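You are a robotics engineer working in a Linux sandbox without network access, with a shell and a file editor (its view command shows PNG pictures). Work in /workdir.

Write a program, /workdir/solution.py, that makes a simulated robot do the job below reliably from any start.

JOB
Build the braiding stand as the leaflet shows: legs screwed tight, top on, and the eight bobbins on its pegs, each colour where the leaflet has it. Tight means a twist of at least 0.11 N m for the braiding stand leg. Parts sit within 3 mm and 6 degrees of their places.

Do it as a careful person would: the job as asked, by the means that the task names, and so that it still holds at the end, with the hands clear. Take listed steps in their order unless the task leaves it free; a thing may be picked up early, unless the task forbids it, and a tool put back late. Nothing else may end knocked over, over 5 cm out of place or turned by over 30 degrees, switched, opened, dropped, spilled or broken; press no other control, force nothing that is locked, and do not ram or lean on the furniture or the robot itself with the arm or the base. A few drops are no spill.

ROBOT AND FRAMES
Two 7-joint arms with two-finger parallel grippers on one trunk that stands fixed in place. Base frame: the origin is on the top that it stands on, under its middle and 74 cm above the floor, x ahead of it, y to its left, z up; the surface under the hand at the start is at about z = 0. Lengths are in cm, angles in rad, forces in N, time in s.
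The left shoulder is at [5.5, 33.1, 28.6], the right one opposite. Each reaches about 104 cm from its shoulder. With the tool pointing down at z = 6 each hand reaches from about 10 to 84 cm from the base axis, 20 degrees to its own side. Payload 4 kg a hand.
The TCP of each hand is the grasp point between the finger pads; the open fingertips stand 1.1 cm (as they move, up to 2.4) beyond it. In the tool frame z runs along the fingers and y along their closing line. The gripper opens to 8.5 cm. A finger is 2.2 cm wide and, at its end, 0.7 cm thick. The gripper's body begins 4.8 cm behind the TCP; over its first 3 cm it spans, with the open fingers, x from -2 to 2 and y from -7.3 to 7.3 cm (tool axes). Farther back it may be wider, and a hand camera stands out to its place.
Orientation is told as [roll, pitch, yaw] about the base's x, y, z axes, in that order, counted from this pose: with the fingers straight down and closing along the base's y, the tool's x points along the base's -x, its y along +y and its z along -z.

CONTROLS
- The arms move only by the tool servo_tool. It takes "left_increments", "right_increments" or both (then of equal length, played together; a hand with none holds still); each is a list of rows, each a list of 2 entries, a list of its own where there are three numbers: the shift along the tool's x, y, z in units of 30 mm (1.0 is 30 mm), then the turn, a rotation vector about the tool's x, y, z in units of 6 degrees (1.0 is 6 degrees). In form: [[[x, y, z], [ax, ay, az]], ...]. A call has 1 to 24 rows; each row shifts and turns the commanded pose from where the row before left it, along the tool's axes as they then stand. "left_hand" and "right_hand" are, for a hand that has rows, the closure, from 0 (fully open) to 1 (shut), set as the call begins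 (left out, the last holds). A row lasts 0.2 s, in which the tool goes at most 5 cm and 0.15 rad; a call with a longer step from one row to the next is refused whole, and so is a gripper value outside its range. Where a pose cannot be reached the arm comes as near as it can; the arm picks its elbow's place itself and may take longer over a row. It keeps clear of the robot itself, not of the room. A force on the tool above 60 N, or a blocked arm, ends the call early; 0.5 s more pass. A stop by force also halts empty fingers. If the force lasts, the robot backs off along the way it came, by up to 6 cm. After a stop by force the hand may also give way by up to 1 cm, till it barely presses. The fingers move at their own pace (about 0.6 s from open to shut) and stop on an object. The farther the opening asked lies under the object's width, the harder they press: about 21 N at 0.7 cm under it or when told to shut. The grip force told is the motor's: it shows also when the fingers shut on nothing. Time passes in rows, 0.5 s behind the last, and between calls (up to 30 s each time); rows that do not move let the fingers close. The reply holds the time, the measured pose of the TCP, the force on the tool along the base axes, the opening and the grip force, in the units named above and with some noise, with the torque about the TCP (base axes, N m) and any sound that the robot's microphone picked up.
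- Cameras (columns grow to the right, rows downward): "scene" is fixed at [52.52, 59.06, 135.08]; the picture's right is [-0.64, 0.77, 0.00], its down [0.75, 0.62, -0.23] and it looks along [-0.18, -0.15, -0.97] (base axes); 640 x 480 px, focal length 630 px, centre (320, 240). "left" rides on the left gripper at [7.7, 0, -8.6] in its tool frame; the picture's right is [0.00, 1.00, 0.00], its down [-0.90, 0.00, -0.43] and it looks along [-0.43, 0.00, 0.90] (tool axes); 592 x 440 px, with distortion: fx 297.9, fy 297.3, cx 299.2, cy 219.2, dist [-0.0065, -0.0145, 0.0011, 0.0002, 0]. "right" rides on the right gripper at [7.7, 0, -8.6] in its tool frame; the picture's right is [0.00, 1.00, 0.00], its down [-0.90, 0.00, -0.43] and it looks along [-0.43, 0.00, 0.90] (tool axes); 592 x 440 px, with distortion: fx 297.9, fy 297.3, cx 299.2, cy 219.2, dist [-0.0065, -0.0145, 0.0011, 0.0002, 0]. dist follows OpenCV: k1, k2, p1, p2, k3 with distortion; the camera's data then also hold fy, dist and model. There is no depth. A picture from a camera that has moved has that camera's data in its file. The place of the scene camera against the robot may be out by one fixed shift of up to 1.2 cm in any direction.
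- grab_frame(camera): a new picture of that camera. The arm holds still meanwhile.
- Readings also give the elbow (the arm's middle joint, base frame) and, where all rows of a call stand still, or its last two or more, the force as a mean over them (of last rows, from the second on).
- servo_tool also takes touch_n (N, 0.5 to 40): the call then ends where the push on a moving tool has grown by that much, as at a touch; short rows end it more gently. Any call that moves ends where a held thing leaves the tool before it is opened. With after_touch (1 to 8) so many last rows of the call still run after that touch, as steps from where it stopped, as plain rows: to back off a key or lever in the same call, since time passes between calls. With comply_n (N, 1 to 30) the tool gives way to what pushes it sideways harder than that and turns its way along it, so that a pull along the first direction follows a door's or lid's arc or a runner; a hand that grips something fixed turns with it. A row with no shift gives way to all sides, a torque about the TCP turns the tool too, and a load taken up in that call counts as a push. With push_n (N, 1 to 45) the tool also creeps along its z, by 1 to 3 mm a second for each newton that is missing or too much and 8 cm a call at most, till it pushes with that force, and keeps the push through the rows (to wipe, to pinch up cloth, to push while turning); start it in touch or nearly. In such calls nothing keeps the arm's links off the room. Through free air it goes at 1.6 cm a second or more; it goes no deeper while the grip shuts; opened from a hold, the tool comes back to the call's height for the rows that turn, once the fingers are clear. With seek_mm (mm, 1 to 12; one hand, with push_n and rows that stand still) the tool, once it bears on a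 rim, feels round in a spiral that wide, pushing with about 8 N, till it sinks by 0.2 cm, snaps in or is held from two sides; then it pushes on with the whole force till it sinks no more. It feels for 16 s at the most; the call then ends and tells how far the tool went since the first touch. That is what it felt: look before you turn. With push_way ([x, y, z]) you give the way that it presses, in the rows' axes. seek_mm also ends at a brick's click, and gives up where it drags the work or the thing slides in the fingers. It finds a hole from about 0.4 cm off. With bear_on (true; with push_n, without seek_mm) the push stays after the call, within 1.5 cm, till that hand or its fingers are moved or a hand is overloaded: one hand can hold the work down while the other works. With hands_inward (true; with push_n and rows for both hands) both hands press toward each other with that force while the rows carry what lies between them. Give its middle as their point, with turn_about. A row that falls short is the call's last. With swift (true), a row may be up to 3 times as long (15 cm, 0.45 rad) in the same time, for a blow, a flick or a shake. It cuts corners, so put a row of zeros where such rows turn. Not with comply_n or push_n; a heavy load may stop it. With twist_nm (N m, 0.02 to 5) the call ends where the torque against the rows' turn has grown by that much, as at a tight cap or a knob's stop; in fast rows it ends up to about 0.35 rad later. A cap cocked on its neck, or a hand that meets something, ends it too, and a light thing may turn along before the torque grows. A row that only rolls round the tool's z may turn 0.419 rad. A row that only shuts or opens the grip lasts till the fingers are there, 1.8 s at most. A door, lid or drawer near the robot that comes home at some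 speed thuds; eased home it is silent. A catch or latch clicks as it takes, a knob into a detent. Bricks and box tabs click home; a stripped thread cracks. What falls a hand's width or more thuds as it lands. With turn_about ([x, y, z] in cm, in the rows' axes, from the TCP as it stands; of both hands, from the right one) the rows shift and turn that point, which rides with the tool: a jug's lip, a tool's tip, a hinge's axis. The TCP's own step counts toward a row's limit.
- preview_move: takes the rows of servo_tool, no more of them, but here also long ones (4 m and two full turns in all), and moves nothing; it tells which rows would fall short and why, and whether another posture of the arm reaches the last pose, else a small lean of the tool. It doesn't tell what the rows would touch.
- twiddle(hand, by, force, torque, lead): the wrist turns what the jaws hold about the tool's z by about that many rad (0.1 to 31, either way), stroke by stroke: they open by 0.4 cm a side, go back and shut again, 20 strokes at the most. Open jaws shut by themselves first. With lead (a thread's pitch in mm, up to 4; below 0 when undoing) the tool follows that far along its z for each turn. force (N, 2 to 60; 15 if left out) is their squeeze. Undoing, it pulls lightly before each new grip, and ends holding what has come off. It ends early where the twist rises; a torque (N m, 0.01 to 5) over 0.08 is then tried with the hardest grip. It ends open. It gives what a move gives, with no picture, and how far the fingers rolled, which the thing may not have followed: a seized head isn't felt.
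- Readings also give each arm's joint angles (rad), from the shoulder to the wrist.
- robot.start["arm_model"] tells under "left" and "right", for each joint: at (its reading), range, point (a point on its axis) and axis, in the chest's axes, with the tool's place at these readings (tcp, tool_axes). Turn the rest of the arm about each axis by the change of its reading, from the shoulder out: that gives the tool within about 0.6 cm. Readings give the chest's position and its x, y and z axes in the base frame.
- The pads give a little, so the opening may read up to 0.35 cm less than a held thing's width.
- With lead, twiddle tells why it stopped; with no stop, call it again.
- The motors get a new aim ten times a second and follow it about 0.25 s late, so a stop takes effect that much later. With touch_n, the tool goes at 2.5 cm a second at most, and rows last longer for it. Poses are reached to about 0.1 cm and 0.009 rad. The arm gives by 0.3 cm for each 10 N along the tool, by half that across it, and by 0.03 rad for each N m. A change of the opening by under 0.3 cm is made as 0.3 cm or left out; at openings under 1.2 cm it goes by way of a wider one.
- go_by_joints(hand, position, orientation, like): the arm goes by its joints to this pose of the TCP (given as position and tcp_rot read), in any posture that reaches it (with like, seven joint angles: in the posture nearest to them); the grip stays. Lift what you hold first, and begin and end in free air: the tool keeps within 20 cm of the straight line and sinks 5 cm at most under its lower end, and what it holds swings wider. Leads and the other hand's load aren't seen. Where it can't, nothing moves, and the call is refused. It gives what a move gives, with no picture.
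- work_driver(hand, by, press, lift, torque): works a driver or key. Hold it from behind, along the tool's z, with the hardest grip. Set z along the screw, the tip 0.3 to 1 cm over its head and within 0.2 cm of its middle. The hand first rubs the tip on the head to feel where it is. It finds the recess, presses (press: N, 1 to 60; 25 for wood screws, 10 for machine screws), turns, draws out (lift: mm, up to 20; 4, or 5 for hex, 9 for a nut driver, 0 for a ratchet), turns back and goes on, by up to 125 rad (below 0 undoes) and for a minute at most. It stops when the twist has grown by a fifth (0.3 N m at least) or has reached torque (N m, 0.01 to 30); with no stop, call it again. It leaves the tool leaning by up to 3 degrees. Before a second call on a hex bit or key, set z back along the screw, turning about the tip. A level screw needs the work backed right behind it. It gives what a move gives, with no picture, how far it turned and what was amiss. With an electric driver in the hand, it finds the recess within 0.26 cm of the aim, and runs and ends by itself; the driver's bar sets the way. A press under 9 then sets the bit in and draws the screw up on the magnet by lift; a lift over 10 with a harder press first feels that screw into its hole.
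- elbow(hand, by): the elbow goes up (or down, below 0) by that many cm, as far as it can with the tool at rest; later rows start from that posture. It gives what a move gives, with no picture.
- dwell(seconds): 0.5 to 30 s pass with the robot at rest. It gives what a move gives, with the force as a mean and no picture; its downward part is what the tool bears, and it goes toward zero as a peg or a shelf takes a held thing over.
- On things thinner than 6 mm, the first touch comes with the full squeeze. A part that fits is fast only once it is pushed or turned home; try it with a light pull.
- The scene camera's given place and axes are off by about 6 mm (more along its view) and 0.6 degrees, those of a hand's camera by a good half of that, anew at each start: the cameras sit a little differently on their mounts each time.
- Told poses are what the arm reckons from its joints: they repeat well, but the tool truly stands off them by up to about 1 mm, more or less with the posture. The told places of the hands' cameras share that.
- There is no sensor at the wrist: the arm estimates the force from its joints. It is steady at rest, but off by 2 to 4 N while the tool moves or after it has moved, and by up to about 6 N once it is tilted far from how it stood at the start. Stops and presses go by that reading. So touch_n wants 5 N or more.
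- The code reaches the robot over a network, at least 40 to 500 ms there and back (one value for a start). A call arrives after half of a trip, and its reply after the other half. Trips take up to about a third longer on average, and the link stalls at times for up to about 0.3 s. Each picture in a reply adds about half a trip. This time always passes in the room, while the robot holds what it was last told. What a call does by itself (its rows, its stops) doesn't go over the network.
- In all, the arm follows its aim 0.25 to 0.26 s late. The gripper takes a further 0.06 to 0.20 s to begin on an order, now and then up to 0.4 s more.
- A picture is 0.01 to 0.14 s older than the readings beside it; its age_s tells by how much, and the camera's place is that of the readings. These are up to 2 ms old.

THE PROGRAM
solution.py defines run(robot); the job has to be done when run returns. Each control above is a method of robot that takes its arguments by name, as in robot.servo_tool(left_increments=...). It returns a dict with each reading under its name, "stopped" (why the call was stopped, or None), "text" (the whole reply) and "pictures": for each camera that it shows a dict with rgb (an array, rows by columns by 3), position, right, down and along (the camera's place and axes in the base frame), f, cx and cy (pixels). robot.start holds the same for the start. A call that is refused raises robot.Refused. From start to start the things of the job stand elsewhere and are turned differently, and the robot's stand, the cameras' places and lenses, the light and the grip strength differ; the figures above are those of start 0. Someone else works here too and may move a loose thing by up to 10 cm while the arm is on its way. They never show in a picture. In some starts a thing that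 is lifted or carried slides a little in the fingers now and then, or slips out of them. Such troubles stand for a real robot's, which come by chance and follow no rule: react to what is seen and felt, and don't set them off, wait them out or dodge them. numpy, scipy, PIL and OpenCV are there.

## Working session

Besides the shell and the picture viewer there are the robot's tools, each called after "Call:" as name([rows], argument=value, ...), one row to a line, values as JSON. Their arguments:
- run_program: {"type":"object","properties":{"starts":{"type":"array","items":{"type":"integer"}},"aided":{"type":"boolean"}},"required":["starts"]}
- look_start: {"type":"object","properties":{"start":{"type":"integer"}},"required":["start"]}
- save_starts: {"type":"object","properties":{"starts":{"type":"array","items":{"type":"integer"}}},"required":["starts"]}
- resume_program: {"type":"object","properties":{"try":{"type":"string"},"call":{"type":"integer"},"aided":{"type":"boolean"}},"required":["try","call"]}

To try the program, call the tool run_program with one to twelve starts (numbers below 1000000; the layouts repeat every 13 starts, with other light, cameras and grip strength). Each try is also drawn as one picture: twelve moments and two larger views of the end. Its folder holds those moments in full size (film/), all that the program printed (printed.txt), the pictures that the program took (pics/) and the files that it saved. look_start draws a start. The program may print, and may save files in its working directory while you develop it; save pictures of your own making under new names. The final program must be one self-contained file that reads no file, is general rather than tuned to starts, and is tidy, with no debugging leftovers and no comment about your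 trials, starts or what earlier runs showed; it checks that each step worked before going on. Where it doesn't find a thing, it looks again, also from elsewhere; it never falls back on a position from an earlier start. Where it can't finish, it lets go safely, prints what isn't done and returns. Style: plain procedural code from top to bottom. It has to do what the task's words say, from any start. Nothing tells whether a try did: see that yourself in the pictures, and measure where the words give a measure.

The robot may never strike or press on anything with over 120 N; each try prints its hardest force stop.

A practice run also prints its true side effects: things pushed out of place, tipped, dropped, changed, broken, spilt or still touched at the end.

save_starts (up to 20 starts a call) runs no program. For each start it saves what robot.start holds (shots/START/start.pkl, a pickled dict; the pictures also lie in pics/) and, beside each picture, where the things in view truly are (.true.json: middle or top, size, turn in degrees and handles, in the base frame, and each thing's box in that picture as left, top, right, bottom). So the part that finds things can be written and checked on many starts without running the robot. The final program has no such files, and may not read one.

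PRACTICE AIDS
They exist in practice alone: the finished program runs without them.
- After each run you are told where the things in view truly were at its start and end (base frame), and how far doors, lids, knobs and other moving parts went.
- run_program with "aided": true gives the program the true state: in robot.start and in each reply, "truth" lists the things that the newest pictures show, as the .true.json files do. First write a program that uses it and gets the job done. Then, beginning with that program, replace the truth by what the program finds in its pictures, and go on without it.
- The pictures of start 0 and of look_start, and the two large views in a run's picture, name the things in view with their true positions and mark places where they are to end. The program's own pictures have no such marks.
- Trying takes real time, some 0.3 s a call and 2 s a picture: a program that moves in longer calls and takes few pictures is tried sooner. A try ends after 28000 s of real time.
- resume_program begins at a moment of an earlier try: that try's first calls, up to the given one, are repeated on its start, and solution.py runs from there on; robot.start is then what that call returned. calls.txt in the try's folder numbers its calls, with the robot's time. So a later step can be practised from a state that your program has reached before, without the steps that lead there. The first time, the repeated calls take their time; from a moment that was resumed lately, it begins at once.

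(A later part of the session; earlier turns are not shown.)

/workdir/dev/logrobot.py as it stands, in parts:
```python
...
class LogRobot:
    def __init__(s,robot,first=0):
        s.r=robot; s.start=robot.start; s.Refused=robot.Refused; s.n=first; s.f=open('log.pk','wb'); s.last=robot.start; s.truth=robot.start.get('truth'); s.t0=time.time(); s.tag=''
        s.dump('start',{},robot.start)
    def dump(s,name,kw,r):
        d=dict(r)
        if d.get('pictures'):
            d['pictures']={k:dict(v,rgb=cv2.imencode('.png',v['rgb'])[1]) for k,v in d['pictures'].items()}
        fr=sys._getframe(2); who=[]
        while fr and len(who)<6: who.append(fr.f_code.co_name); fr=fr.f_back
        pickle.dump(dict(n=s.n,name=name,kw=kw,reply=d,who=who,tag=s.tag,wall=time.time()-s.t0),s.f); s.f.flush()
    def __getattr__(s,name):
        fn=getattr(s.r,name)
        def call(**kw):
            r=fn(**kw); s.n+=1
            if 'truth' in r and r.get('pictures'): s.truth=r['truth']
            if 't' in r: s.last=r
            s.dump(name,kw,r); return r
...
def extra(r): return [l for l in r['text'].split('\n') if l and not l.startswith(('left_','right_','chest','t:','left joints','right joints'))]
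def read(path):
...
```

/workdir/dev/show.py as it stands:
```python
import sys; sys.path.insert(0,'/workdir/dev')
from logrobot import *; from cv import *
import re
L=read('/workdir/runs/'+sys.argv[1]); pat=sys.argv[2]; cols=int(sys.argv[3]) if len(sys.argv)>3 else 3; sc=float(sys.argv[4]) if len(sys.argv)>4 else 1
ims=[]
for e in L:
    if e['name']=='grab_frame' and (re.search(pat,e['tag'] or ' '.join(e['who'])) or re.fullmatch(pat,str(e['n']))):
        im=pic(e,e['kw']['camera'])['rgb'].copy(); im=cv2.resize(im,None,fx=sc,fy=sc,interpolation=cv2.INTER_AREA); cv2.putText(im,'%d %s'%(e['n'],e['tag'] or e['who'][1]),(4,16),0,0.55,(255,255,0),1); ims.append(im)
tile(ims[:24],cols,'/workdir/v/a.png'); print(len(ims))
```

Call:
run_program(starts=[1,3], aided=true)

```text
start 1: the program ran to its end; ended at 637 s after 394 calls; force stops 0; side effects: none; picture: runs/011_start1/film.png
truly, at the start (base frame, cm): braiding stand foot middle [24.5, 38.0, 2.3], turned 90.0 degrees; braiding stand top middle [32.3, 10.6, 0.8], turned 106.0 degrees; braiding bobbin middle [26.3, 64.7, 2.1], turned 83.0 degrees; braiding bobbin middle [38.6, 56.7, 2.1], turned 123.0 degrees; braiding bobbin middle [32.8, 64.0, 2.1], turned 163.0 degrees; braiding bobbin middle [18.9, 59.0, 2.1], turned -157.0 degrees; braiding bobbin middle [39.4, 63.2, 2.1], turned -117.0 degrees; braiding bobbin middle [19.7, 65.5, 2.1], turned -77.0 degrees; braiding bobbin middle [25.5, 58.2, 2.1], turned -37.0 degrees; braiding bobbin middle [32.0, 57.4, 2.1], turned 3.0 degrees; braiding stand leg middle [15.7, 12.0, 11.1], turned 102.0 degrees; braiding stand leg middle [14.3, 18.3, 11.1], turned 102.0 degrees; braiding stand leg middle [8.1, 16.9, 11.1], turned 102.0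 degrees; bobbin tray middle [29.2, 61.1, 0.7], turned 83.0 degrees; stand leg rack middle [11.9, 14.5, 2.2], turned 102.0 degrees; swift knob middle [23.0, -25.5, 1.0], turned 90.0 degrees
truly, at the end (base frame, cm): braiding stand foot middle [26.3, 37.7, 2.3], turned 66.0 degrees; braiding stand top middle [26.3, 37.7, 21.0], turned 156.0 degrees; braiding bobbin middle [26.6, 46.9, 3.9], turned 43.0 degrees; braiding bobbin middle [33.0, 44.0, 3.9], turned 59.0 degrees; braiding bobbin middle [17.1, 37.9, 3.9], turned 94.0 degrees; braiding bobbin middle [19.6, 31.4, 3.9], turned -129.0 degrees; braiding bobbin middle [26.0, 28.5, 3.9], turned -125.0 degrees; braiding bobbin middle [35.5, 37.4, 3.9], turned -81.0 degrees; braiding bobbin middle [32.7, 31.0, 3.9], turned -20.0 degrees; braiding stand leg middle [24.5, 42.6, 11.4], turned -170.0 degrees; braiding stand leg middle [31.2, 39.6, 11.4], turned -129.0 degrees; braiding stand leg middle [21.5, 35.8, 11.4], turned -161.0 degrees; braiding stand leg middle [28.2, 32.8, 11.4], turned -137.0 degrees; bobbin tray middle [29.2, 61.1, 0.7], turned 83.0 degrees; stand leg rack middle [11.9, 14.5, 2.2], turned 102.0 degrees; swift arm middle [38.5, -30.5, 1.0], turned 87.0 degrees
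g 6 tilt -46.0 room 0.97 1.41
[327 t549 w1000] above [20.52, 64.79, 8.73] o 4.77 F [-1.1, -4.0, 2.0] Tz -0.35 
[333 t555 w1007] gripped [20.56, 64.77, 3.64] o 3.59 F [-0.7, -3.7, 2.1] Tz -0.51 
    [19.7, 65.5, 7.0] 1 [5.3, 8.7] [19.8 65.6  3.8]
[339 t565 w1024] hover [26.1, 28.3, 7.9] 0 [26.06 28.4 ] [26.13, 27.25, 9.42] o 3.59 F [-0.2, -2.4, -0.6] Tz -0.14 
[344 t570 w1036] down 0.05 [26.09, 27.4, 5.46] o 3.59 F [1.6, -1.4, 2.5] Tz 0.22 ["stopped in row 7 (left hand): the force on the tool changed by as much as was asked; the commanded pose now lies on the row's line, as far along as the tool got"]
    [26.0, 28.5, 3.9] 0 [2.2, 5.6] [26.06 28.4 ]
[348 t572 w1042] == checkpoint bobbin [26.06, 27.33, 9.92] o 4.2 F [-0.8, -4.4, 1.5] Tz -0.29 
peg 5 tilt -52.0 room 0.75 1.38
[351 t579 w1049] above [39.59, 61.83, 8.59] o 4.77 F [-1.6, -4.4, 0.7] Tz -0.37 
[358 t586 w1060] gripped [39.52, 61.95, 3.48] o 3.59 F [-0.7, -4.5, 0.9] Tz -0.03 
    [39.3, 63.2, 7.1] 1 [5.4, 8.8] [39.4 63.2  3.8]
[364 t596 w1083] hover [19.6, 31.2, 7.9] 0 [19.55 31.3 ] [19.34, 30.01, 9.28] o 3.59 F [-3.1, -4.3, 0.6] Tz -0.45 
[369 t601 w1100] down -0.04 [19.37, 30.12, 5.25] o 3.59 F [2.1, -1.8, 0.3] Tz 0.14 ["stopped in row 7 (left hand): the force on the tool changed by as much as was asked; the commanded pose now lies on the row's line, as far along as the tool got"]
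    [19.6, 31.4, 3.9] 0 [2.2, 5.6] [19.55 31.3 ]
[373 t604 w1110] == checkpoint bobbin [19.24, 30.11, 9.78] o 4.2 F [-1.3, -2.4, -0.4] Tz -0.57 
top 3 0 1 [33.6   6.05  2.2   6.56  0.  ] [30.62 35.78 22.4   1.15  0.  ]
[383 t624 w1142] gripped [33.6, 6.06, 2.22] o 5.97 F [-0.4, -2.2, 3.6] Tz 0.04 
    [{'name': 'braiding stand top', 'centre': [32.3, 10.7, 4.8], 'size': [15.6, 15.6, 1.6], 'yaw': 106.0, 'tilt': 0, 'foot_top_z': [4.0, 5.6]}]
[387 t631 w1158] hover [{'name': 'braiding stand top', 'centre': [26.2, 37.6, 24.8], 'size': [15.6, 15.6, 1.6], 'yaw': 155.0, 'tilt': 0, 'foot_top_z': [23.9, 25.6]}] [26.3        37.7        -0.41887902] [30.56, 35.65, 26.07] o 5.97 F [-1.4, -0.9, -0.5] Tz 0.23 
[390 t634 w1170] down 0.0 [30.68, 35.72, 22.4] o 5.97 F [0.2, -0.1, 0.1] Tz 0.18 ["stopped in row 7 (left hand): the force on the tool changed by as much as was asked; the commanded pose now lies on the row's line, as far along as the tool got"]
    [{'name': 'braiding stand top', 'centre': [26.3, 37.7, 21.0], 'size': [15.6, 15.6, 1.6], 'yaw': 156.0, 'tilt': 0, 'foot_top_z': [20.2, 21.8]}] [26.3        37.7        -0.41887902]

start 3: the program did not end by itself; ended at 16716 s after 18551 calls; force stops 0; side effects: braid leg is still touched; picture: runs/011_start3/film.png
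truly, at the start (base frame, cm): braiding stand foot middle [26.5, 38.5, 2.3], turned 91.0 degrees; braiding stand top middle [30.4, 9.3, 0.8], turned 128.0 degrees; braiding bobbin middle [23.3, 64.4, 2.1], turned 92.0 degrees; braiding bobbin middle [36.7, 58.3, 2.1], turned 132.0 degrees; braiding bobbin middle [29.8, 64.7, 2.1], turned 172.0 degrees; braiding bobbin middle [16.9, 57.6, 2.1], turned -148.0 degrees; braiding bobbin middle [36.4, 64.9, 2.1], turned -108.0 degrees; braiding bobbin middle [16.7, 64.2, 2.1], turned -68.0 degrees; braiding bobbin middle [23.5, 57.8, 2.1], turned -28.0 degrees; braiding bobbin middle [30.1, 58.1, 2.1], turned 12.0 degrees; braiding stand leg middle [11.4, 14.1, 11.1], turned 95.0 degrees; braiding stand leg middle [5.0, 13.6, 11.1], turned 95.0 degrees; braiding stand leg middle [10.9, 20.5, 11.1], turned 95.0 degrees; braiding stand leg middle [4.5, 20.0, 11.1], turned 95.0 degrees; bobbin tray middle [26.7, 61.3, 0.7], turned 92.0 degrees
truly, at the end (base frame, cm): braiding stand foot middle [24.3, 37.0, 2.3], turned 45.0 degrees; braiding stand top middle [30.4, 9.3, 0.8], turned 128.0 degrees; braiding bobbin middle [23.3, 64.4, 2.1], turned 92.0 degrees; braiding bobbin middle [36.7, 58.3, 2.1], turned 132.0 degrees; braiding bobbin middle [29.8, 64.7, 2.1], turned 172.0 degrees; braiding bobbin middle [16.9, 57.6, 2.1], turned -148.0 degrees; braiding bobbin middle [36.4, 64.9, 2.1], turned -108.0 degrees; braiding bobbin middle [16.7, 64.2, 2.1], turned -68.0 degrees; braiding bobbin middle [23.5, 57.8, 2.1], turned -28.0 degrees; braiding bobbin middle [30.1, 58.1, 2.1], turned 12.0 degrees; braiding stand leg middle [24.4, 42.2, 11.4], turned 174.0 degrees; braiding stand leg middle [29.5, 37.0, 11.4],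 turned -168.0 degrees; braiding stand leg middle [19.1, 37.0, 11.8], turned 140.0 degrees; braiding stand leg middle [4.5, 20.0, 11.1], turned 95.0 degrees; stand leg rack middle [8.0, 17.0, 2.2], turned 95.0 degrees; braiding stand leaflet middle [-10.7, 35.2, 13.3], turned 91.0 degrees
7 ['hardest press of base, trunk or arm so far: 69 N', 'stops so far: 2']
[18492 t16663 w27892] stroke 1.2 [19.55, 37.12, 19.1] o 2.16 F [-0.3, 0.6, 1.6] Tz -0.09 ['hardest press of base, trunk or arm so far: 69 N', 'stops so far: 2']
[18496 t16667 w27900] stroke 1.2 [19.55, 37.12, 19.1] o 2.16 F [-0.2, 0.6, 1.8] Tz -0.08 ['hardest press of base, trunk or arm so far: 69 N', 'stops so far: 2']
[18500 t16670 w27906] stroke 1.2 [19.56, 37.12, 19.09] o 2.16 F [-0.2, 0.6, 1.6] Tz -0.09 ['hardest press of base, trunk or arm so far: 69 N', 'stops so far: 2']
[18504 t16674 w27915] stroke 1.2 [19.56, 37.12, 19.09] o 2.16 F [-0.2, 0.5, 1.6] Tz -0.06 ['hardest press of base, trunk or arm so far: 69 N', 'stops so far: 2']
[18508 t16677 w27922] stroke 1.2 [19.56, 37.12, 19.09] o 2.16 F [-0.4, 0.5, 1.7] Tz -0.06 ['hardest press of base, trunk or arm so far: 69 N', 'stops so far: 2']
[18512 t16681 w27929] stroke 1.2 [19.56, 37.12, 19.09] o 2.16 F [-0.3, 0.5, 1.9] Tz -0.06 ['hardest press of base, trunk or arm so far: 69 N', 'stops so far: 2']
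[18516 t16684 w27936] stroke 1.2 [19.56, 37.12, 19.09] o 2.16 F [-0.1, 0.7, 1.8] Tz -0.1 ['hardest press of base, trunk or arm so far: 69 N', 'stops so far: 2']
[18520 t16688 w27943] stroke 1.2 [19.56, 37.13, 19.08] o 2.16 F [0.0, 0.3, 1.7] Tz -0.09 ['hardest press of base, trunk or arm so far: 69 N', 'stops so far: 2']
[18524 t16691 w27950] stroke 1.2 [19.56, 37.13, 19.08] o 2.16 F [-0.1, 0.2, 1.5] Tz -0.08 ['hardest press of base, trunk or arm so far: 69 N', 'stops so far: 2']
[18528 t16694 w27957] stroke 1.2 [19.56, 37.13, 19.08] o 2.16 F [-0.1, 0.2, 1.5] Tz -0.08 ['hardest press of base, trunk or arm so far: 69 N', 'stops so far: 2']
[18532 t16698 w27964] stroke 1.2 [19.56, 37.13, 19.07] o 2.16 F [-0.1, 0.4, 1.4] Tz -0.15 ['hardest press of base, trunk or arm so far: 69 N', 'stops so far: 2']
[18536 t16702 w27972] stroke 1.2 [19.53, 37.13, 19.12] o 2.16 F [-0.5, -0.1, 1.3] Tz -0.07 ['hardest press of base, trunk or arm so far: 69 N', 'stops so far: 2']
[18540 t16705 w27979] stroke 1.2 [19.53, 37.13, 19.13] o 2.16 F [0.0, 0.5, 1.8] Tz -0.05 ['hardest press of base, trunk or arm so far: 69 N', 'stops so far: 2']
[18544 t16709 w27987] stroke 1.2 [19.53, 37.12, 19.12] o 2.16 F [-0.3, 0.6, 1.7] Tz -0.08 ['hardest press of base, trunk or arm so far: 69 N', 'stops so far: 2']
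[18548 t16712 w27995] stroke 1.2 [19.53, 37.12, 19.12] o 2.16 F [-0.4, 0.5, 1.7] Tz -0.07 ['hardest press of base, trunk or arm so far: 69 N', 'stops so far: 2']
```

```bash
ls /workdir/runs
```

```text
002_start7
003_start0
004_start0
005_start0
006_start0
007_start0
008_start0
009_start0
010_start0
011_start1
011_start3
```

```bash
cd /workdir && python - <<'E'
s=open('dev/logrobot.py').read()
s=s.replace("""        def call(**kw):
""","""        def call(**kw):
            if s.n>s.first+s.max_calls or time.time()-s.t0>s.max_wall: print('WATCHDOG'); raise SystemExit('watchdog')
""").replace("    def __init__(s,robot,first=0):\n","    max_calls=900; max_wall=2700\n    def __init__(s,robot,first=0):\n        s.first=first\n")
open('dev/logrobot.py','w').write(s)
E
ls -la runs/011_start3 | head; ls runs/011_start3/pics | wc -l; cut -c1-230 runs/011_start3/printed.txt | sed -n '1,75p' | sed 's/the force on the tool changed.*//' | grep -v survey
```

```text
total 93484
drwxr-xr-x  4 agent agent     4096 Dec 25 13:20 .
drwxr-xr-x 13 agent agent     4096 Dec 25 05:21 ..
-rw-r--r--  1 agent agent   477670 Jan  1  1970 calls.txt
drwxr-xr-x  2 agent agent     4096 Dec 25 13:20 film
-rw-r--r--  1 agent agent  1033140 Jan  1  1970 film.png
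-rw-r--r--  1 agent agent     5264 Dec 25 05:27 job_109.pkl
-rw-r--r--  1 agent agent     5122 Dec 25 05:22 job_25.pkl
-rw-r--r--  1 agent agent     5125 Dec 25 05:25 job_67.pkl
-rw-r--r--  1 agent agent 93411257 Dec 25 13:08 log.pk
52
[2 t4 w6] parked [20.65, 78.1, 29.51] o 8.52 F [0.0, 0.2, 0.1] Tz 0.01 
4 legs
[12 t17 w29] calib 0 [28.2, 36.13, 16.11] o 8.52 F [0.7, 0.7, -0.3] Tz -0.19 
[14 t20 w34] calib 1 [29.44, 39.19, 19.23] o 8.52 F [1.1, -1.0, -1.0] Tz -0.07 
[16 t22 w38] calib 2 [26.82, 41.48, 16.18] o 8.52 F [0.2, -0.5, 0.2] Tz -0.04 
calib out of reach 3
shift 2 0.39269908169872414
[21 t29 w48] peg held [35.03, 42.18, 5.29] o 0.8 F [1.2, -0.5, -0.3] Tz -0.03 
[22 t30 w51] pulled [36.58, 42.94, 5.26] o 0.8 F [-2.5, -3.3, 1.2] Tz 0.02 
   foot moved [2.65e+01 3.85e+01 2.00e-02] [2.79e+01 3.92e+01 2.00e-02]
[25 t33 w56] == checkpoint ready [37.1, 43.11, 11.4] o 3.04 F [0.7, 0.2, 0.3] Tz -0.07 
leg [11.4 14.1] [11.4  14.1  18.5   5.24  0.09] 1.0682815972840596
[35 t46 w75] gripped [11.39, 14.13, 18.47] o 2.2 F [1.0, -1.6, -0.5] Tz -0.02 
    {'name': 'braiding stand leg', 'centre': [11.5, 14.1, 18.2], 'size': [2.2, 2.2, 20.7], 'yaw': 95.0, 'tilt': 0, 'foot_top_z': [7.9, 28.5]}
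   sweep -1.90460543220978 2.895394567790224
[43 t56 w97] hover [24.2, 42.8, 13.8] 0 [3.5, 24.1] [24.16 42.81] [24.18, 42.77, 21.14] o 2.2 F [1.1, 0.5, -1.0] Tz -0.06 
[45 t59 w102] touch [24.16, 42.78, 19.16] o 2.2 F [0.2, -0.4, 0.9] Tz -0.09 ["stopped in row 7 (left hand): 
    {'name': 'braiding stand leg', 'centre': [24.2, 42.8, 11.8], 'size': [2.2, 2.2, 20.7], 'yaw': 149.0, 'tilt': 0, 'foot_top_z': [1.5, 22.1]}
[52 t72 w127] stroke 6.0 [24.1, 42.89, 19.02] o 2.2 F [-2.2, 0.3, 0.5] Tz -0.13 
[56 t83 w147] stroke 10.8 [24.2, 42.92, 18.89] o 2.2 F [-0.3, 4.1, 0.6] Tz -0.05 
[60 t94 w168] stroke 15.6 [24.15, 42.86, 18.82] o 2.2 F [-1.3, -0.6, 4.1] Tz 0.02 
[64 t106 w188] stroke 20.4 [24.15, 42.76, 18.66] o 2.2 F [2.0, -2.8, 0.3] Tz -0.15 
[65 t123 w217] twiddle [24.19, 42.67, 18.58] o 3.24 F [2.4, -0.3, 0.1] Tz -0.09 ['fingers rolled: 0.035', 'strokes: 2', 'stopped: the twist at the wrist rose to the torque asked for']
   foot moved [2.79e+01 3.92e+01 2.00e-02] [25.1  37.2  -0.66]
    {'name': 'braiding stand leg', 'centre': [24.4, 42.4, 11.4], 'size': [2.2, 2.2, 20.7], 'yaw': -178.0, 'tilt': 0, 'foot_top_z': [1.1, 21.8]} [25.1        37.2        -0.66322512]
[67 t124 w220] == checkpoint leg [24.15, 42.67, 25.56] o 3.24 F [1.8, -0.8, -0.7] Tz 0.0 
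leg [ 5.  13.6] [ 5.   13.6  18.5   5.31  0.09] 0.9939688574330894
[76 t137 w237] gripped [4.97, 13.54, 18.57] o 2.16 F [1.3, 0.0, -1.4] Tz 0.1 ['hardest press of base, trunk or arm so far: 69 N', 'stops so far: 2']
    {'name': 'braiding stand leg', 'centre': [5.0, 13.7, 18.0], 'size': [2.2, 2.2, 20.7], 'yaw': 95.0, 'tilt': 0, 'foot_top_z': [7.7, 28.4]}
   sweep -2.2033388392440667 2.5966611607559376
[84 t147 w259] hover [30.3, 37.8, 13.7] 0 [3.4, 24.0] [30.26 37.83] [30.28, 37.79, 21.12] o 2.16 F [1.3, -0.2, 0.2] Tz -0.1 ['hardest press of base, trunk or arm so far: 69 N', 'stops so far: 2']
[87 t151 w266] touch [30.22, 37.85, 19.26] o 2.16 F [0.3, 3.2, 0.8] Tz -0.12 ['hardest press of base, trunk or arm so far: 69 N', 'stops so far: 2', "stopped in row 7 (left hand): 
    {'name': 'braiding stand leg', 'centre': [30.3, 37.8, 11.8], 'size': [2.2, 2.2, 20.7], 'yaw': 128.0, 'tilt': 0, 'foot_top_z': [1.5, 22.1]}
[94 t164 w293] stroke 6.0 [30.28, 37.89, 18.96] o 2.2 F [0.1, 0.2, -0.4] Tz -0.06 ['hardest press of base, trunk or arm so far: 69 N', 'stops so far: 2']
[98 t175 w312] stroke 10.8 [30.3, 37.84, 18.81] o 2.2 F [2.7, -0.2, -0.8] Tz -0.13 ['hardest press of base, trunk or arm so far: 69 N', 'stops so far: 2']
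[102 t186 w333] stroke 15.6 [30.26, 37.85, 18.69] o 2.16 F [0.6, 0.1, -0.4] Tz 0.01 ['hardest press of base, trunk or arm so far: 69 N', 'stops so far: 2']
[106 t197 w354] stroke 20.4 [30.41, 37.79, 18.62] o 2.2 F [3.4, -0.9, 0.5] Tz 0.33 ['hardest press of base, trunk or arm so far: 69 N', 'stops so far: 2']
[107 t208 w372] twiddle [30.46, 37.77, 18.62] o 3.24 F [0.9, 0.6, 0.3] Tz -0.03 ['hardest press of base, trunk or arm so far: 69 N', 'stops so far: 2', 'fingers rolled: 0.017', 'strokes: 2', 'stopped: the twist at the wrist rose t
   foot moved [25.1  37.2  -0.66] [24.7  37.1  -0.79]
    {'name': 'braiding stand leg', 'centre': [29.9, 37.1, 11.4], 'size': [2.2, 2.2, 20.7], 'yaw': -167.0, 'tilt': 0, 'foot_top_z': [1.1, 21.8]} [24.7        37.1        -0.78539816]
[109 t210 w376] == checkpoint leg [30.4, 37.86, 25.65] o 3.24 F [0.3, 0.4, -0.9] Tz -0.08 ['hardest press of base, trunk or arm so far: 69 N', 'stops so far: 2']
leg [10.9 20.5] [10.9  20.5  18.5   5.1   0.35] 1.095942307004014
[120 t223 w395] gripped [10.88, 20.51, 18.47] o 2.2 F [0.9, -1.1, -1.5] Tz -0.06 ['hardest press of base, trunk or arm so far: 69 N', 'stops so far: 2']
    {'name': 'braiding stand leg', 'centre': [10.9, 20.5, 18.2], 'size': [2.2, 2.2, 20.7], 'yaw': 94.0, 'tilt': 0, 'foot_top_z': [7.8, 28.5]}
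   sweep -1.20514878542946 1.7948512145705426
[128 t233 w418] hover [19.5, 37.2, 13.8] 0 [3.5, 24.1] [19.5 37.1] [19.47, 37.1, 21.15] o 2.2 F [1.9, -0.5, -0.4] Tz -0.08 ['hardest press of base, trunk or arm so far: 69 N', 'stops so far: 2']
[129 t235 w422] touch [19.5, 37.08, 19.14] o 2.2 F [2.2, 0.2, -0.3] Tz 0.03 ['hardest press of base, trunk or arm so far: 69 N', 'stops so far: 2', "stopped in row 7 (left hand): 
    {'name': 'braiding stand leg', 'centre': [19.4, 37.1, 11.8], 'size': [2.2, 2.2, 20.7], 'yaw': 145.0, 'tilt': 0, 'foot_top_z': [1.5, 22.1]}
[136 t243 w436] stroke 1.2 [19.53, 37.11, 19.12] o 2.16 F [0.3, 0.7, -0.9] Tz 0.05 ['hardest press of base, trunk or arm so far: 69 N', 'stops so far: 2']
[140 t246 w442] stroke 1.2 [19.53, 37.12, 19.12] o 2.16 F [0.5, 0.2, -0.9] Tz 0.06 ['hardest press of base, trunk or arm so far: 69 N', 'stops so far: 2']
[144 t250 w448] stroke 1.2 [19.53, 37.12, 19.12] o 2.16 F [0.6, 0.3, -0.7] Tz 0.04 ['hardest press of base, trunk or arm so far: 69 N', 'stops so far: 2']
[148 t253 w454] stroke 1.2 [19.53, 37.12, 19.12] o 2.16 F [0.5, 0.1, -0.9] Tz 0.05 ['hardest press of base, trunk or arm so far: 69 N', 'stops so far: 2']
[152 t257 w460] stroke 1.2 [19.53, 37.12, 19.12] o 2.16 F [0.6, 0.2, -1.0] Tz 0.06 ['hardest press of base, trunk or arm so far: 69 N', 'stops so far: 2']
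[156 t260 w466] stroke 1.2 [19.53, 37.12, 19.12] o 2.16 F [0.5, 0.2, -0.9] Tz 0.04 ['hardest press of base, trunk or arm so far: 69 N', 'stops so far: 2']
[160 t264 w472] stroke 1.2 [19.53, 37.12, 19.12] o 2.16 F [0.5, 0.1, -0.9] Tz 0.06 ['hardest press of base, trunk or arm so far: 69 N', 'stops so far: 2']
[164 t268 w478] stroke 1.2 [19.53, 37.12, 19.12] o 2.16 F [0.6, 0.1, -0.9] Tz 0.07 ['hardest press of base, trunk or arm so far: 69 N', 'stops so far: 2']
[168 t272 w485] stroke 1.2 [19.53, 37.12, 19.12] o 2.16 F [0.7, 0.2, -0.9] Tz 0.07 ['hardest press of base, trunk or arm so far: 69 N', 'stops so far: 2']
[172 t276 w491] stroke 1.2 [19.53, 37.13, 19.12] o 2.16 F [0.6, 0.5, -0.9] Tz 0.02 ['hardest press of base, trunk or arm so far: 69 N', 'stops so far: 2']
[176 t280 w498] stroke 1.2 [19.53, 37.13, 19.12] o 2.2 F [0.6, 0.6, -0.6] Tz 0.0 ['hardest press of base, trunk or arm so far: 69 N', 'stops so far: 2']
[180 t283 w503] stroke 1.2 [19.53, 37.13, 19.12] o 2.2 F [0.4, 0.6, -0.6] Tz -0.01 ['hardest press of base, trunk or arm so far: 69 N', 'stops so far: 2']
[184 t287 w509] stroke 1.2 [19.53, 37.13, 19.12] o 2.2 F [0.4, 0.5, -0.7] Tz 0.0 ['hardest press of base, trunk or arm so far: 69 N', 'stops so far: 2']
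[188 t290 w516] stroke 1.2 [19.53, 37.13, 19.13] o 2.2 F [0.3, 0.6, -0.6] Tz 0.0 ['hardest press of base, trunk or arm so far: 69 N', 'stops so far: 2']
[192 t294 w521] stroke 1.2 [19.53, 37.13, 19.13] o 2.2 F [0.3, 0.6, -0.5] Tz 0.01 ['hardest press of base, trunk or arm so far: 69 N', 'stops so far: 2']
[196 t297 w527] stroke 1.2 [19.53, 37.13, 19.13] o 2.16 F [0.6, 0.7, -0.6] Tz -0.04 ['hardest press of base, trunk or arm so far: 69 N', 'stops so far: 2']
[200 t301 w532] stroke 1.2 [19.54, 37.13, 19.13] o 2.2 F [0.5, 0.9, -0.6] Tz -0.03 ['hardest press of base, trunk or arm so far: 69 N', 'stops so far: 2']
[204 t305 w540] stroke 1.2 [19.53, 37.13, 19.13] o 2.2 F [0.4, 1.0, -0.7] Tz -0.03 ['hardest press of base, trunk or arm so far: 69 N', 'stops so far: 2']
[208 t308 w545] stroke 1.2 [19.53, 37.13, 19.13] o 2.2 F [0.3, 0.8, -0.8] Tz -0.04 ['hardest press of base, trunk or arm so far: 69 N', 'stops so far: 2']
[212 t312 w551] stroke 1.2 [19.53, 37.13, 19.13] o 2.2 F [0.5, 0.8, -0.6] Tz -0.03 ['hardest press of base, trunk or arm so far: 69 N', 'stops so far: 2']
[216 t315 w556] stroke 1.2 [19.53, 37.13, 19.13] o 2.2 F [0.6, 0.9, -0.6] Tz -0.04 ['hardest press of base, trunk or arm so far: 69 N', 'stops so far: 2']
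[220 t319 w563] stroke 1.2 [19.54, 37.14, 19.13] o 2.2 F [0.4, 1.0, -0.8] Tz -0.02 ['hardest press of base, trunk or arm so far: 69 N', 'stops so far: 2']
[224 t322 w568] stroke 1.2 [19.54, 37.14, 19.13] o 2.2 F [0.5, 0.9, -0.7] Tz -0.01 ['hardest press of base, trunk or arm so far: 69 N', 'stops so far: 2']
```

```bash
cd /workdir && cut -c1-210 runs/011_start1/printed.txt | sed 's/the force on the tool changed.*//; s/.name.: .braiding stand leg., //; s/.size.: .2.2, 2.2, 20.7., //' | grep -v 'survey\|calib\|stroke\|above\|gripped' | head -90
```

```text
[2 t3 w4] parked [39.93, 48.27, 35.03] o 8.51 F [0.1, -0.1, 0.0] Tz 0.0 
4 legs
shift 3.5 0.39269908169872414
[21 t29 w47] peg held [33.02, 41.54, 5.35] o 0.8 F [-1.8, -3.9, 1.2] Tz -0.03 
[22 t31 w51] pulled [36.03, 42.8, 5.27] o 0.8 F [-3.5, -4.1, 4.0] Tz 0.14 
   foot moved [24.5 38.   0. ] [27.5 39.2  0. ]
[25 t34 w58] == checkpoint ready [36.59, 43.08, 11.37] o 3.04 F [0.0, -1.6, 0.9] Tz -0.04 
leg [15.7 12. ] [15.7  12.   18.5   5.45  0.  ] 1.181090421328461
    {'centre': [15.6, 12.0, 18.1], 'yaw': 102.0, 'tilt': 0, 'foot_top_z': [7.8, 28.5]}
   sweep -1.8939626707533055 2.9060373292466988
[41 t56 w97] hover [23.8, 42.9, 13.8] 0 [3.4, 24.1] [23.82 42.88] [23.85, 42.94, 21.12] o 2.17 F [-0.5, -1.0, 0.1] Tz -0.02 
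[42 t58 w101] touch [23.77, 42.86, 19.17] o 2.17 F [0.1, 0.7, 1.7] Tz 0.41 ["stopped in row 7 (left hand): 
    {'centre': [23.8, 42.9, 11.8], 'yaw': 144.0, 'tilt': 0, 'foot_top_z': [1.5, 22.1]}
   foot moved [27.4 39.2  0. ] [26.1  37.9  -0.31]
    {'centre': [23.7, 42.5, 11.4], 'yaw': -164.0, 'tilt': 0, 'foot_top_z': [1.1, 21.8]} [26.1        37.9        -0.31415927]
[64 t119 w212] == checkpoint leg [23.79, 42.87, 25.64] o 3.25 F [0.1, -1.8, 2.0] Tz -0.12 
leg [ 9.4 10.7] [ 9.4  10.7  18.5   4.89  0.  ] 1.113283435360006
    {'centre': [9.5, 10.7, 18.1], 'yaw': 103.0, 'tilt': 0, 'foot_top_z': [7.7, 28.4]}
   sweep -2.1144595596197098 2.6855404403802945
[76 t137 w244] hover [30.7, 40.4, 13.7] 0 [3.4, 24.0] [30.73 40.26] [30.67, 40.34, 21.1] o 2.2 F [1.0, -0.6, 0.4] Tz 0.09 
[77 t139 w249] touch [30.74, 40.2, 19.23] o 2.2 F [-0.6, -1.9, 2.7] Tz 0.03 ["stopped in row 7 (left hand): 
    {'centre': [30.7, 40.3, 11.8], 'yaw': 165.0, 'tilt': 0, 'foot_top_z': [1.5, 22.1]}
    {'centre': [30.7, 40.2, 11.4], 'yaw': -123.0, 'tilt': 0, 'foot_top_z': [1.1, 21.8]} [26.1        37.9        -0.31415927]
[99 t206 w369] == checkpoint leg [30.75, 40.27, 25.61] o 3.25 F [-0.7, -2.4, 1.7] Tz -0.17 
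leg [14.3 18.3] [14.3  18.3  18.5   5.31  0.17] 1.025460177662154
    {'centre': [14.4, 18.2, 18.2], 'yaw': 103.0, 'tilt': 0, 'foot_top_z': [7.8, 28.5]}
   sweep -1.637277057706179 1.9627229422938242
[117 t227 w408] hover [21.5, 35.6, 13.7] 0 [3.4, 24.1] [21.47 35.54] [21.47, 35.51, 21.09] o 2.2 F [0.3, -2.2, 2.4] Tz -0.07 
[121 t233 w418] touch [21.39, 35.5, 19.19] o 2.2 F [1.8, -0.6, 0.7] Tz -0.04 ["stopped in row 7 (left hand): 
    {'centre': [21.4, 35.6, 11.8], 'yaw': 134.0, 'tilt': 0, 'foot_top_z': [1.5, 22.1]}
   foot moved [26.1  37.9  -0.31] [26.3 37.7 -0.4]
    {'centre': [21.5, 35.8, 11.4], 'yaw': -160.0, 'tilt': 0, 'foot_top_z': [1.1, 21.8]} [26.3        37.7        -0.40142573]
[147 t296 w537] == checkpoint leg [21.4, 35.59, 25.62] o 3.25 F [-0.1, -2.5, 0.6] Tz -0.06 
leg [ 8.1 16.9] [ 8.1  16.9  18.5   4.82  0.17] 0.9514612893514383
    {'centre': [8.2, 16.9, 18.2], 'yaw': 102.0, 'tilt': 0, 'foot_top_z': [7.8, 28.5]}
   sweep -2.4054546516326085 2.3945453483673957
[164 t321 w580] hover [28.2, 32.8, 13.7] 0 [3.3, 24.0] [28.25 32.88] [28.31, 32.81, 21.07] o 2.17 F [-1.8, 0.4, 0.4] Tz 0.04 
[166 t324 w586] touch [28.27, 32.88, 19.24] o 2.17 F [0.8, -1.8, 2.3] Tz 0.07 ["stopped in row 7 (left hand): 
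    {'centre': [28.2, 32.9, 11.8], 'yaw': 152.0, 'tilt': 0, 'foot_top_z': [1.5, 22.1]}
    {'centre': [28.2, 32.8, 11.4], 'yaw': -137.0, 'tilt': 0, 'foot_top_z': [1.1, 21.8]} [26.3        37.7        -0.41887902]
[188 t380 w688] == checkpoint leg [28.3, 33.02, 25.67] o 3.25 F [0.5, 0.7, 2.4] Tz -0.19 
peg 4 tilt -46.0 room 0.89 1.04
    [32.9, 64.0, 7.1] 0 [5.4, 8.8] [32.9 64.   3.8]
[206 t410 w731] hover [17.0, 37.9, 7.9] 0 [17.   37.94] [16.89, 39.11, 9.42] o 3.55 F [1.3, 0.3, 0.7] Tz -0.09 
[209 t412 w736] down 2.04 [16.92, 39.16, 7.45] o 3.55 F [1.1, 0.6, 2.8] Tz -0.35 ["stopped in row 4 (left hand): 
    [17.1, 37.9, 3.9] 0 [2.2, 5.6] [17.   37.94]
[213 t415 w742] == checkpoint bobbin [16.88, 39.12, 9.94] o 4.16 F [0.7, -1.5, 1.3] Tz -0.21 
peg 3 tilt -40.0 room 1.0 0.89
    [19.0, 58.9, 7.1] 0 [5.4, 8.8] [19.  59.   3.8]
[227 t431 w769] hover [19.9, 44.4, 7.9] 0 [19.9  44.45] [19.54, 45.42, 9.54] o 3.55 F [2.6, 0.3, -0.1] Tz -0.43 
[231 t435 w777] down 0.02 [19.61, 45.46, 5.55] o 3.55 F [1.0, 0.0, 1.6] Tz 0.0 ["stopped in row 7 (left hand): 
    [20.0, 44.4, 3.9] 0 [2.2, 5.6] [19.9  44.45]
[235 t438 w784] == checkpoint bobbin [19.56, 45.44, 10.07] o 4.2 F [1.3, 0.4, 3.7] Tz -0.23 
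peg 2 tilt -46.0 room 0.97 0.9
    [26.2, 64.7, 7.1] 1 [5.4, 8.8] [26.3 64.8  3.8]
[247 t452 w809] hover [26.5, 47.0, 7.9] 1 [26.54 47.  ] [25.94, 47.97, 9.43] o 3.59 F [0.6, -1.1, 2.4] Tz 0.04 
[250 t456 w817] down 0.02 [26.02, 47.87, 5.43] o 3.59 F [4.2, -4.0, 3.7] Tz 0.02 ["stopped in row 7 (left hand): 
    [26.6, 46.9, 3.9] 0 [2.2, 5.6] [26.54 47.  ]
[254 t459 w824] == checkpoint bobbin [25.96, 47.96, 10.0] o 4.2 F [2.2, -1.6, 2.1] Tz -0.47 
peg 1 tilt -34.0 room 0.94 0.89
    [38.7, 56.7, 7.1] 1 [5.4, 8.8] [38.6 56.6  3.8]
[266 t472 w848] hover [33.1, 44.0, 7.9] 1 [33.05 44.1 ] [32.96, 44.96, 9.65] o 3.59 F [-0.4, -1.7, 1.7] Tz -0.16 
[272 t478 w862] down 0.0 [32.93, 44.96, 5.63] o 3.59 F [1.6, 0.2, 2.3] Tz -0.01 ["stopped in row 7 (left hand): 
    [33.0, 44.0, 3.9] 0 [2.2, 5.6] [33.05 44.1 ]
[276 t481 w868] == checkpoint bobbin [32.96, 45.01, 10.17] o 4.2 F [2.7, 0.2, 2.7] Tz -0.32 
peg 0 tilt -40.0 room 1.0 1.2
    [25.5, 58.1, 7.0] 0 [5.3, 8.8] [25.5 58.2  3.8]
[293 t508 w923] hover [35.6, 37.5, 7.9] 0 [35.6  37.46] [36.07, 36.58, 9.54] o 3.55 F [-0.1, -2.5, 1.8] Tz -0.02 
[296 t512 w932] down 0.03 [35.98, 36.52, 5.56] o 3.55 F [-2.3, -3.8, 2.8] Tz -0.11 ["stopped in row 7 (left hand): 
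    [35.5, 37.4, 3.9] 0 [2.2, 5.6] [35.6  37.46]
[300 t515 w939] == checkpoint bobbin [35.96, 36.51, 10.05] o 4.2 F [-1.2, -2.7, 0.2] Tz -0.42 
peg 7 tilt -46.0 room 0.97 1.41
    [31.9, 57.4, 7.0] 0 [5.3, 8.7] [32.1 57.4  3.8]
[315 t534 w971] hover [32.7, 30.9, 7.8] 0 [32.7  30.95] [32.98, 29.8, 9.38] o 3.59 F [-1.1, -4.8, -0.8] Tz -0.18 
[320 t539 w982] down 0.04 [32.91, 29.9, 5.45] o 3.59 F [-1.0, -2.0, 1.0] Tz 0.02 ["stopped in row 7 (left hand): 
    [32.7, 31.0, 3.9] 0 [2.2, 5.6] [32.7  30.95]
[324 t542 w990] == checkpoint bobbin [32.97, 29.86, 9.91] o 4.16 F [0.1, -4.7, 0.5] Tz -0.22 
peg 6 tilt -46.0 room 0.97 1.41
    [19.7, 65.5, 7.0] 1 [5.3, 8.7] [19.8 65.6  3.8]
[339 t565 w1024] hover [26.1, 28.3, 7.9] 0 [26.06 28.4 ] [26.13, 27.25, 9.42] o 3.59 F [-0.2, -2.4, -0.6] Tz -0.14 
[344 t570 w1036] down 0.05 [26.09, 27.4, 5.46] o 3.59 F [1.6, -1.4, 2.5] Tz 0.22 ["stopped in row 7 (left hand): 
    [26.0, 28.5, 3.9] 0 [2.2, 5.6] [26.06 28.4 ]
[348 t572 w1042] == checkpoint bobbin [26.06, 27.33, 9.92] o 4.2 F [-0.8, -4.4, 1.5] Tz -0.29 
peg 5 tilt -52.0 room 0.75 1.38
    [39.3, 63.2, 7.1] 1 [5.4, 8.8] [39.4 63.2  3.8]
[364 t596 w1083] hover [19.6, 31.2, 7.9] 0 [19.55 31.3 ] [19.34, 30.01, 9.28] o 3.59 F [-3.1, -4.3, 0.6] Tz -0.45 
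[369 t601 w1100] down -0.04 [19.37, 30.12, 5.25] o 3.59 F [2.1, -1.8, 0.3] Tz 0.14 ["stopped in row 7 (left hand): 
    [19.6, 31.4, 3.9] 0 [2.2, 5.6] [19.55 31.3 ]
[373 t604 w1110] == checkpoint bobbin [19.24, 30.11, 9.78] o 4.2 F [-1.3, -2.4, -0.4] Tz -0.57 
top 3 0 1 [33.6   6.05  2.2   6.56  0.  ] [30.62 35.78 22.4   1.15  0.  ]
```

```bash
cd /workdir && python - <<'E'
import sys; sys.path.insert(0,'dev')
from logrobot import *
import pickle
f=open('runs/011_start3/log.pk','rb'); L=[pickle.load(f) for _ in range(140)]
with open('/tmp/short.pk','wb') as g:
    for e in L: pickle.dump(e,g)
for e in L[25:36]+L[66:80]:
    r=e['reply']
    if 't' in r: print(e['n'],e['who'][1:3],len(e['kw'].get('left_increments',[])),r['t'],r['left_position'],r['left_tcp_rot'],r['left_contact_force'],r['left_joint angles'],r['left_elbow'],[x[:150] for x in extra(r)])
E
mv /tmp/short.pk runs/011_start3/log.pk; python dev/show.py 011_start3 'survey[23]|leg_(ab|li)' 4 0.75
```

```text
26 ['set_opening', 'do_leg'] 1 34.0 [37.11, 43.08, 11.31] [0.002, 0.005, -2.726] [1.0, 0.2, 0.1] [-0.442, 0.361, -0.157, 2.175, 0.096, 0.607, -0.197] [19.21, 39.79, 68.0] []
27 ['follow', 'leg_to'] 14 37.5 [11.27, 14.16, 25.95] [-0.005, -0.092, 2.091] [0.8, 0.2, -0.2] [0.075, -0.253, -0.927, 2.136, -0.199, 1.258, 0.145] [-4.89, 34.6, 69.22] []
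29 ['glide', 'settle'] 2 38.5 [11.4, 14.07, 25.93] [0.0, -0.084, 2.093] [1.1, 0.7, 0.0] [0.077, -0.255, -0.915, 2.138, -0.204, 1.253, 0.155] [-5.01, 34.61, 69.2] []
30 ['glide', 'settle'] 2 39.5 [11.4, 14.17, 26.05] [-0.001, -0.084, 2.091] [1.0, 0.8, 0.5] [0.08, -0.26, -0.906, 2.138, -0.206, 1.258, 0.162] [-5.21, 34.71, 69.11] []
31 ['glide', 'settle'] 2 40.4 [11.42, 14.04, 26.03] [0.007, -0.089, 2.1] [0.9, 0.9, 0.1] [0.075, -0.25, -0.909, 2.135, -0.208, 1.258, 0.154] [-4.78, 34.62, 69.2] []
32 ['glide', 'do_leg'] 6 42.2 [11.41, 14.16, 18.5] [0.0, -0.089, 2.093] [0.4, -1.0, -0.6] [0.045, 0.021, -1.196, 2.309, 0.003, 0.913, -0.194] [6.33, 33.9, 70.7] []
33 ['glide', 'settle'] 2 43.1 [11.39, 14.04, 18.48] [0.0, -0.087, 2.093] [0.5, -1.2, -0.9] [0.051, 0.026, -1.197, 2.309, 0.009, 0.909, -0.204] [6.5, 33.9, 70.71] []
34 ['glide', 'settle'] 2 44.1 [11.39, 14.14, 18.47] [-0.002, -0.087, 2.093] [1.0, -1.6, -0.6] [0.045, 0.019, -1.196, 2.313, 0.002, 0.909, -0.194] [6.17, 33.92, 70.69] []
35 ['set_opening', 'do_leg'] 1 45.7 [11.39, 14.13, 18.47] [-0.002, -0.087, 2.093] [1.0, -1.6, -0.5] [0.045, 0.019, -1.196, 2.311, 0.003, 0.909, -0.195] [6.29, 33.9, 70.69] []
66 ['glide', 'do_leg'] 3 124.4 [24.15, 42.67, 25.56] [0.0, 0.002, 2.234] [1.8, -0.8, -0.7] [-0.513, -0.188, -0.012, 2.199, -0.005, 1.131, 1.412] [-1.1, 29.59, 69.9] []
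68 ['set_opening', 'do_leg'] 1 125.6 [24.16, 42.67, 25.58] [0.002, 0.002, 2.232] [2.0, -0.5, -0.8] [-0.513, -0.187, -0.012, 2.197, -0.003, 1.133, 1.41] [-1.1, 29.59, 69.9] []
69 ['follow', 'leg_to'] 16 129.5 [5.17, 13.61, 26.1] [0.009, -0.094, 2.176] [1.6, 0.6, -0.5] [-0.192, -0.614, -0.976, 2.147, -0.478, 1.485, 0.372] [-18.41, 29.11, 62.7] ['the left forearm leant on something, up to 46 N', 'hardest press of base, trunk or arm so far: 46 N']
71 ['glide', 'settle'] 2 130.6 [5.31, 13.57, 26.01] [0.007, -0.087, 2.169] [1.1, 0.8, -0.8] [-0.188, -0.611, -0.972, 2.15, -0.476, 1.477, 0.377] [-18.3, 29.18, 62.68] ['the left forearm leant on something, up to 72 N', 'hardest press of base, trunk or arm so far: 69 N', 'stops so far: 1', 'stopped in row 2 (left hand): the arm was blocked (forearm on something outside); the commanded pose is now the measured one']
72 ['glide', 'settle'] 2 131.5 [5.05, 13.67, 26.07] [0.007, -0.096, 2.171] [0.7, 0.7, -0.6] [-0.187, -0.613, -0.976, 2.147, -0.476, 1.485, 0.37] [-18.3, 29.18, 62.68] ['the left forearm leant on something, up to 20 N', 'hardest press of base, trunk or arm so far: 69 N', 'stops so far: 1']
73 ['glide', 'settle'] 2 133.0 [5.24, 13.55, 26.07] [0.012, -0.085, 2.178] [0.4, 0.9, -0.5] [-0.185, -0.611, -0.965, 2.15, -0.48, 1.478, 0.372] [-18.31, 29.32, 62.73] ['the left forearm leant on something, up to 61 N', 'hardest press of base, trunk or arm so far: 69 N', 'stops so far: 2', 'stopped in row 2 (left hand): the arm was blocked (forearm on something outside); the commanded pose is now the measured one']
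74 ['glide', 'do_leg'] 6 134.7 [4.96, 13.64, 18.45] [-0.002, -0.087, 2.162] [0.8, -0.3, -1.7] [-0.319, -0.627, -1.206, 2.327, -0.599, 1.234, 0.447] [-18.19, 26.0, 62.28] ['the left forearm leant on something, up to 7 N', 'hardest press of base, trunk or arm so far: 69 N', 'stops so far: 2']
75 ['glide', 'settle'] 2 135.7 [4.97, 13.62, 18.5] [0.0, -0.087, 2.164] [1.3, 0.0, -1.2] [-0.319, -0.625, -1.204, 2.327, -0.599, 1.234, 0.447] [-18.09, 26.0, 62.3] ['hardest press of base, trunk or arm so far: 69 N', 'stops so far: 2']
76 ['set_opening', 'do_leg'] 1 136.8 [4.97, 13.54, 18.57] [0.0, -0.087, 2.164] [1.3, 0.0, -1.4] [-0.319, -0.625, -1.204, 2.323, -0.599, 1.237, 0.443] [-18.2, 26.01, 62.29] ['hardest press of base, trunk or arm so far: 69 N', 'stops so far: 2']
77 ['glide', 'do_leg'] 5 138.4 [5.05, 13.69, 25.48] [0.002, -0.087, 2.166] [1.2, -0.2, -0.2] [-0.175, -0.609, -0.986, 2.164, -0.478, 1.456, 0.361] [-18.3, 29.6, 62.8] ['the left forearm leant on something, up to 26 N', 'hardest press of base, trunk or arm so far: 69 N', 'stops so far: 2']
79 ['follow', 'leg_to'] 19 142.9 [30.27, 37.84, 23.61] [-0.003, -0.084, -2.342] [1.1, -0.2, -0.9] [-1.025, 0.03, -0.778, 2.093, -0.024, 1.101, -0.541] [5.8, 33.99, 70.71] ['the left forearm leant on something, up to 15 N', 'hardest press of base, trunk or arm so far: 69 N', 'stops so far: 2']
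8
```

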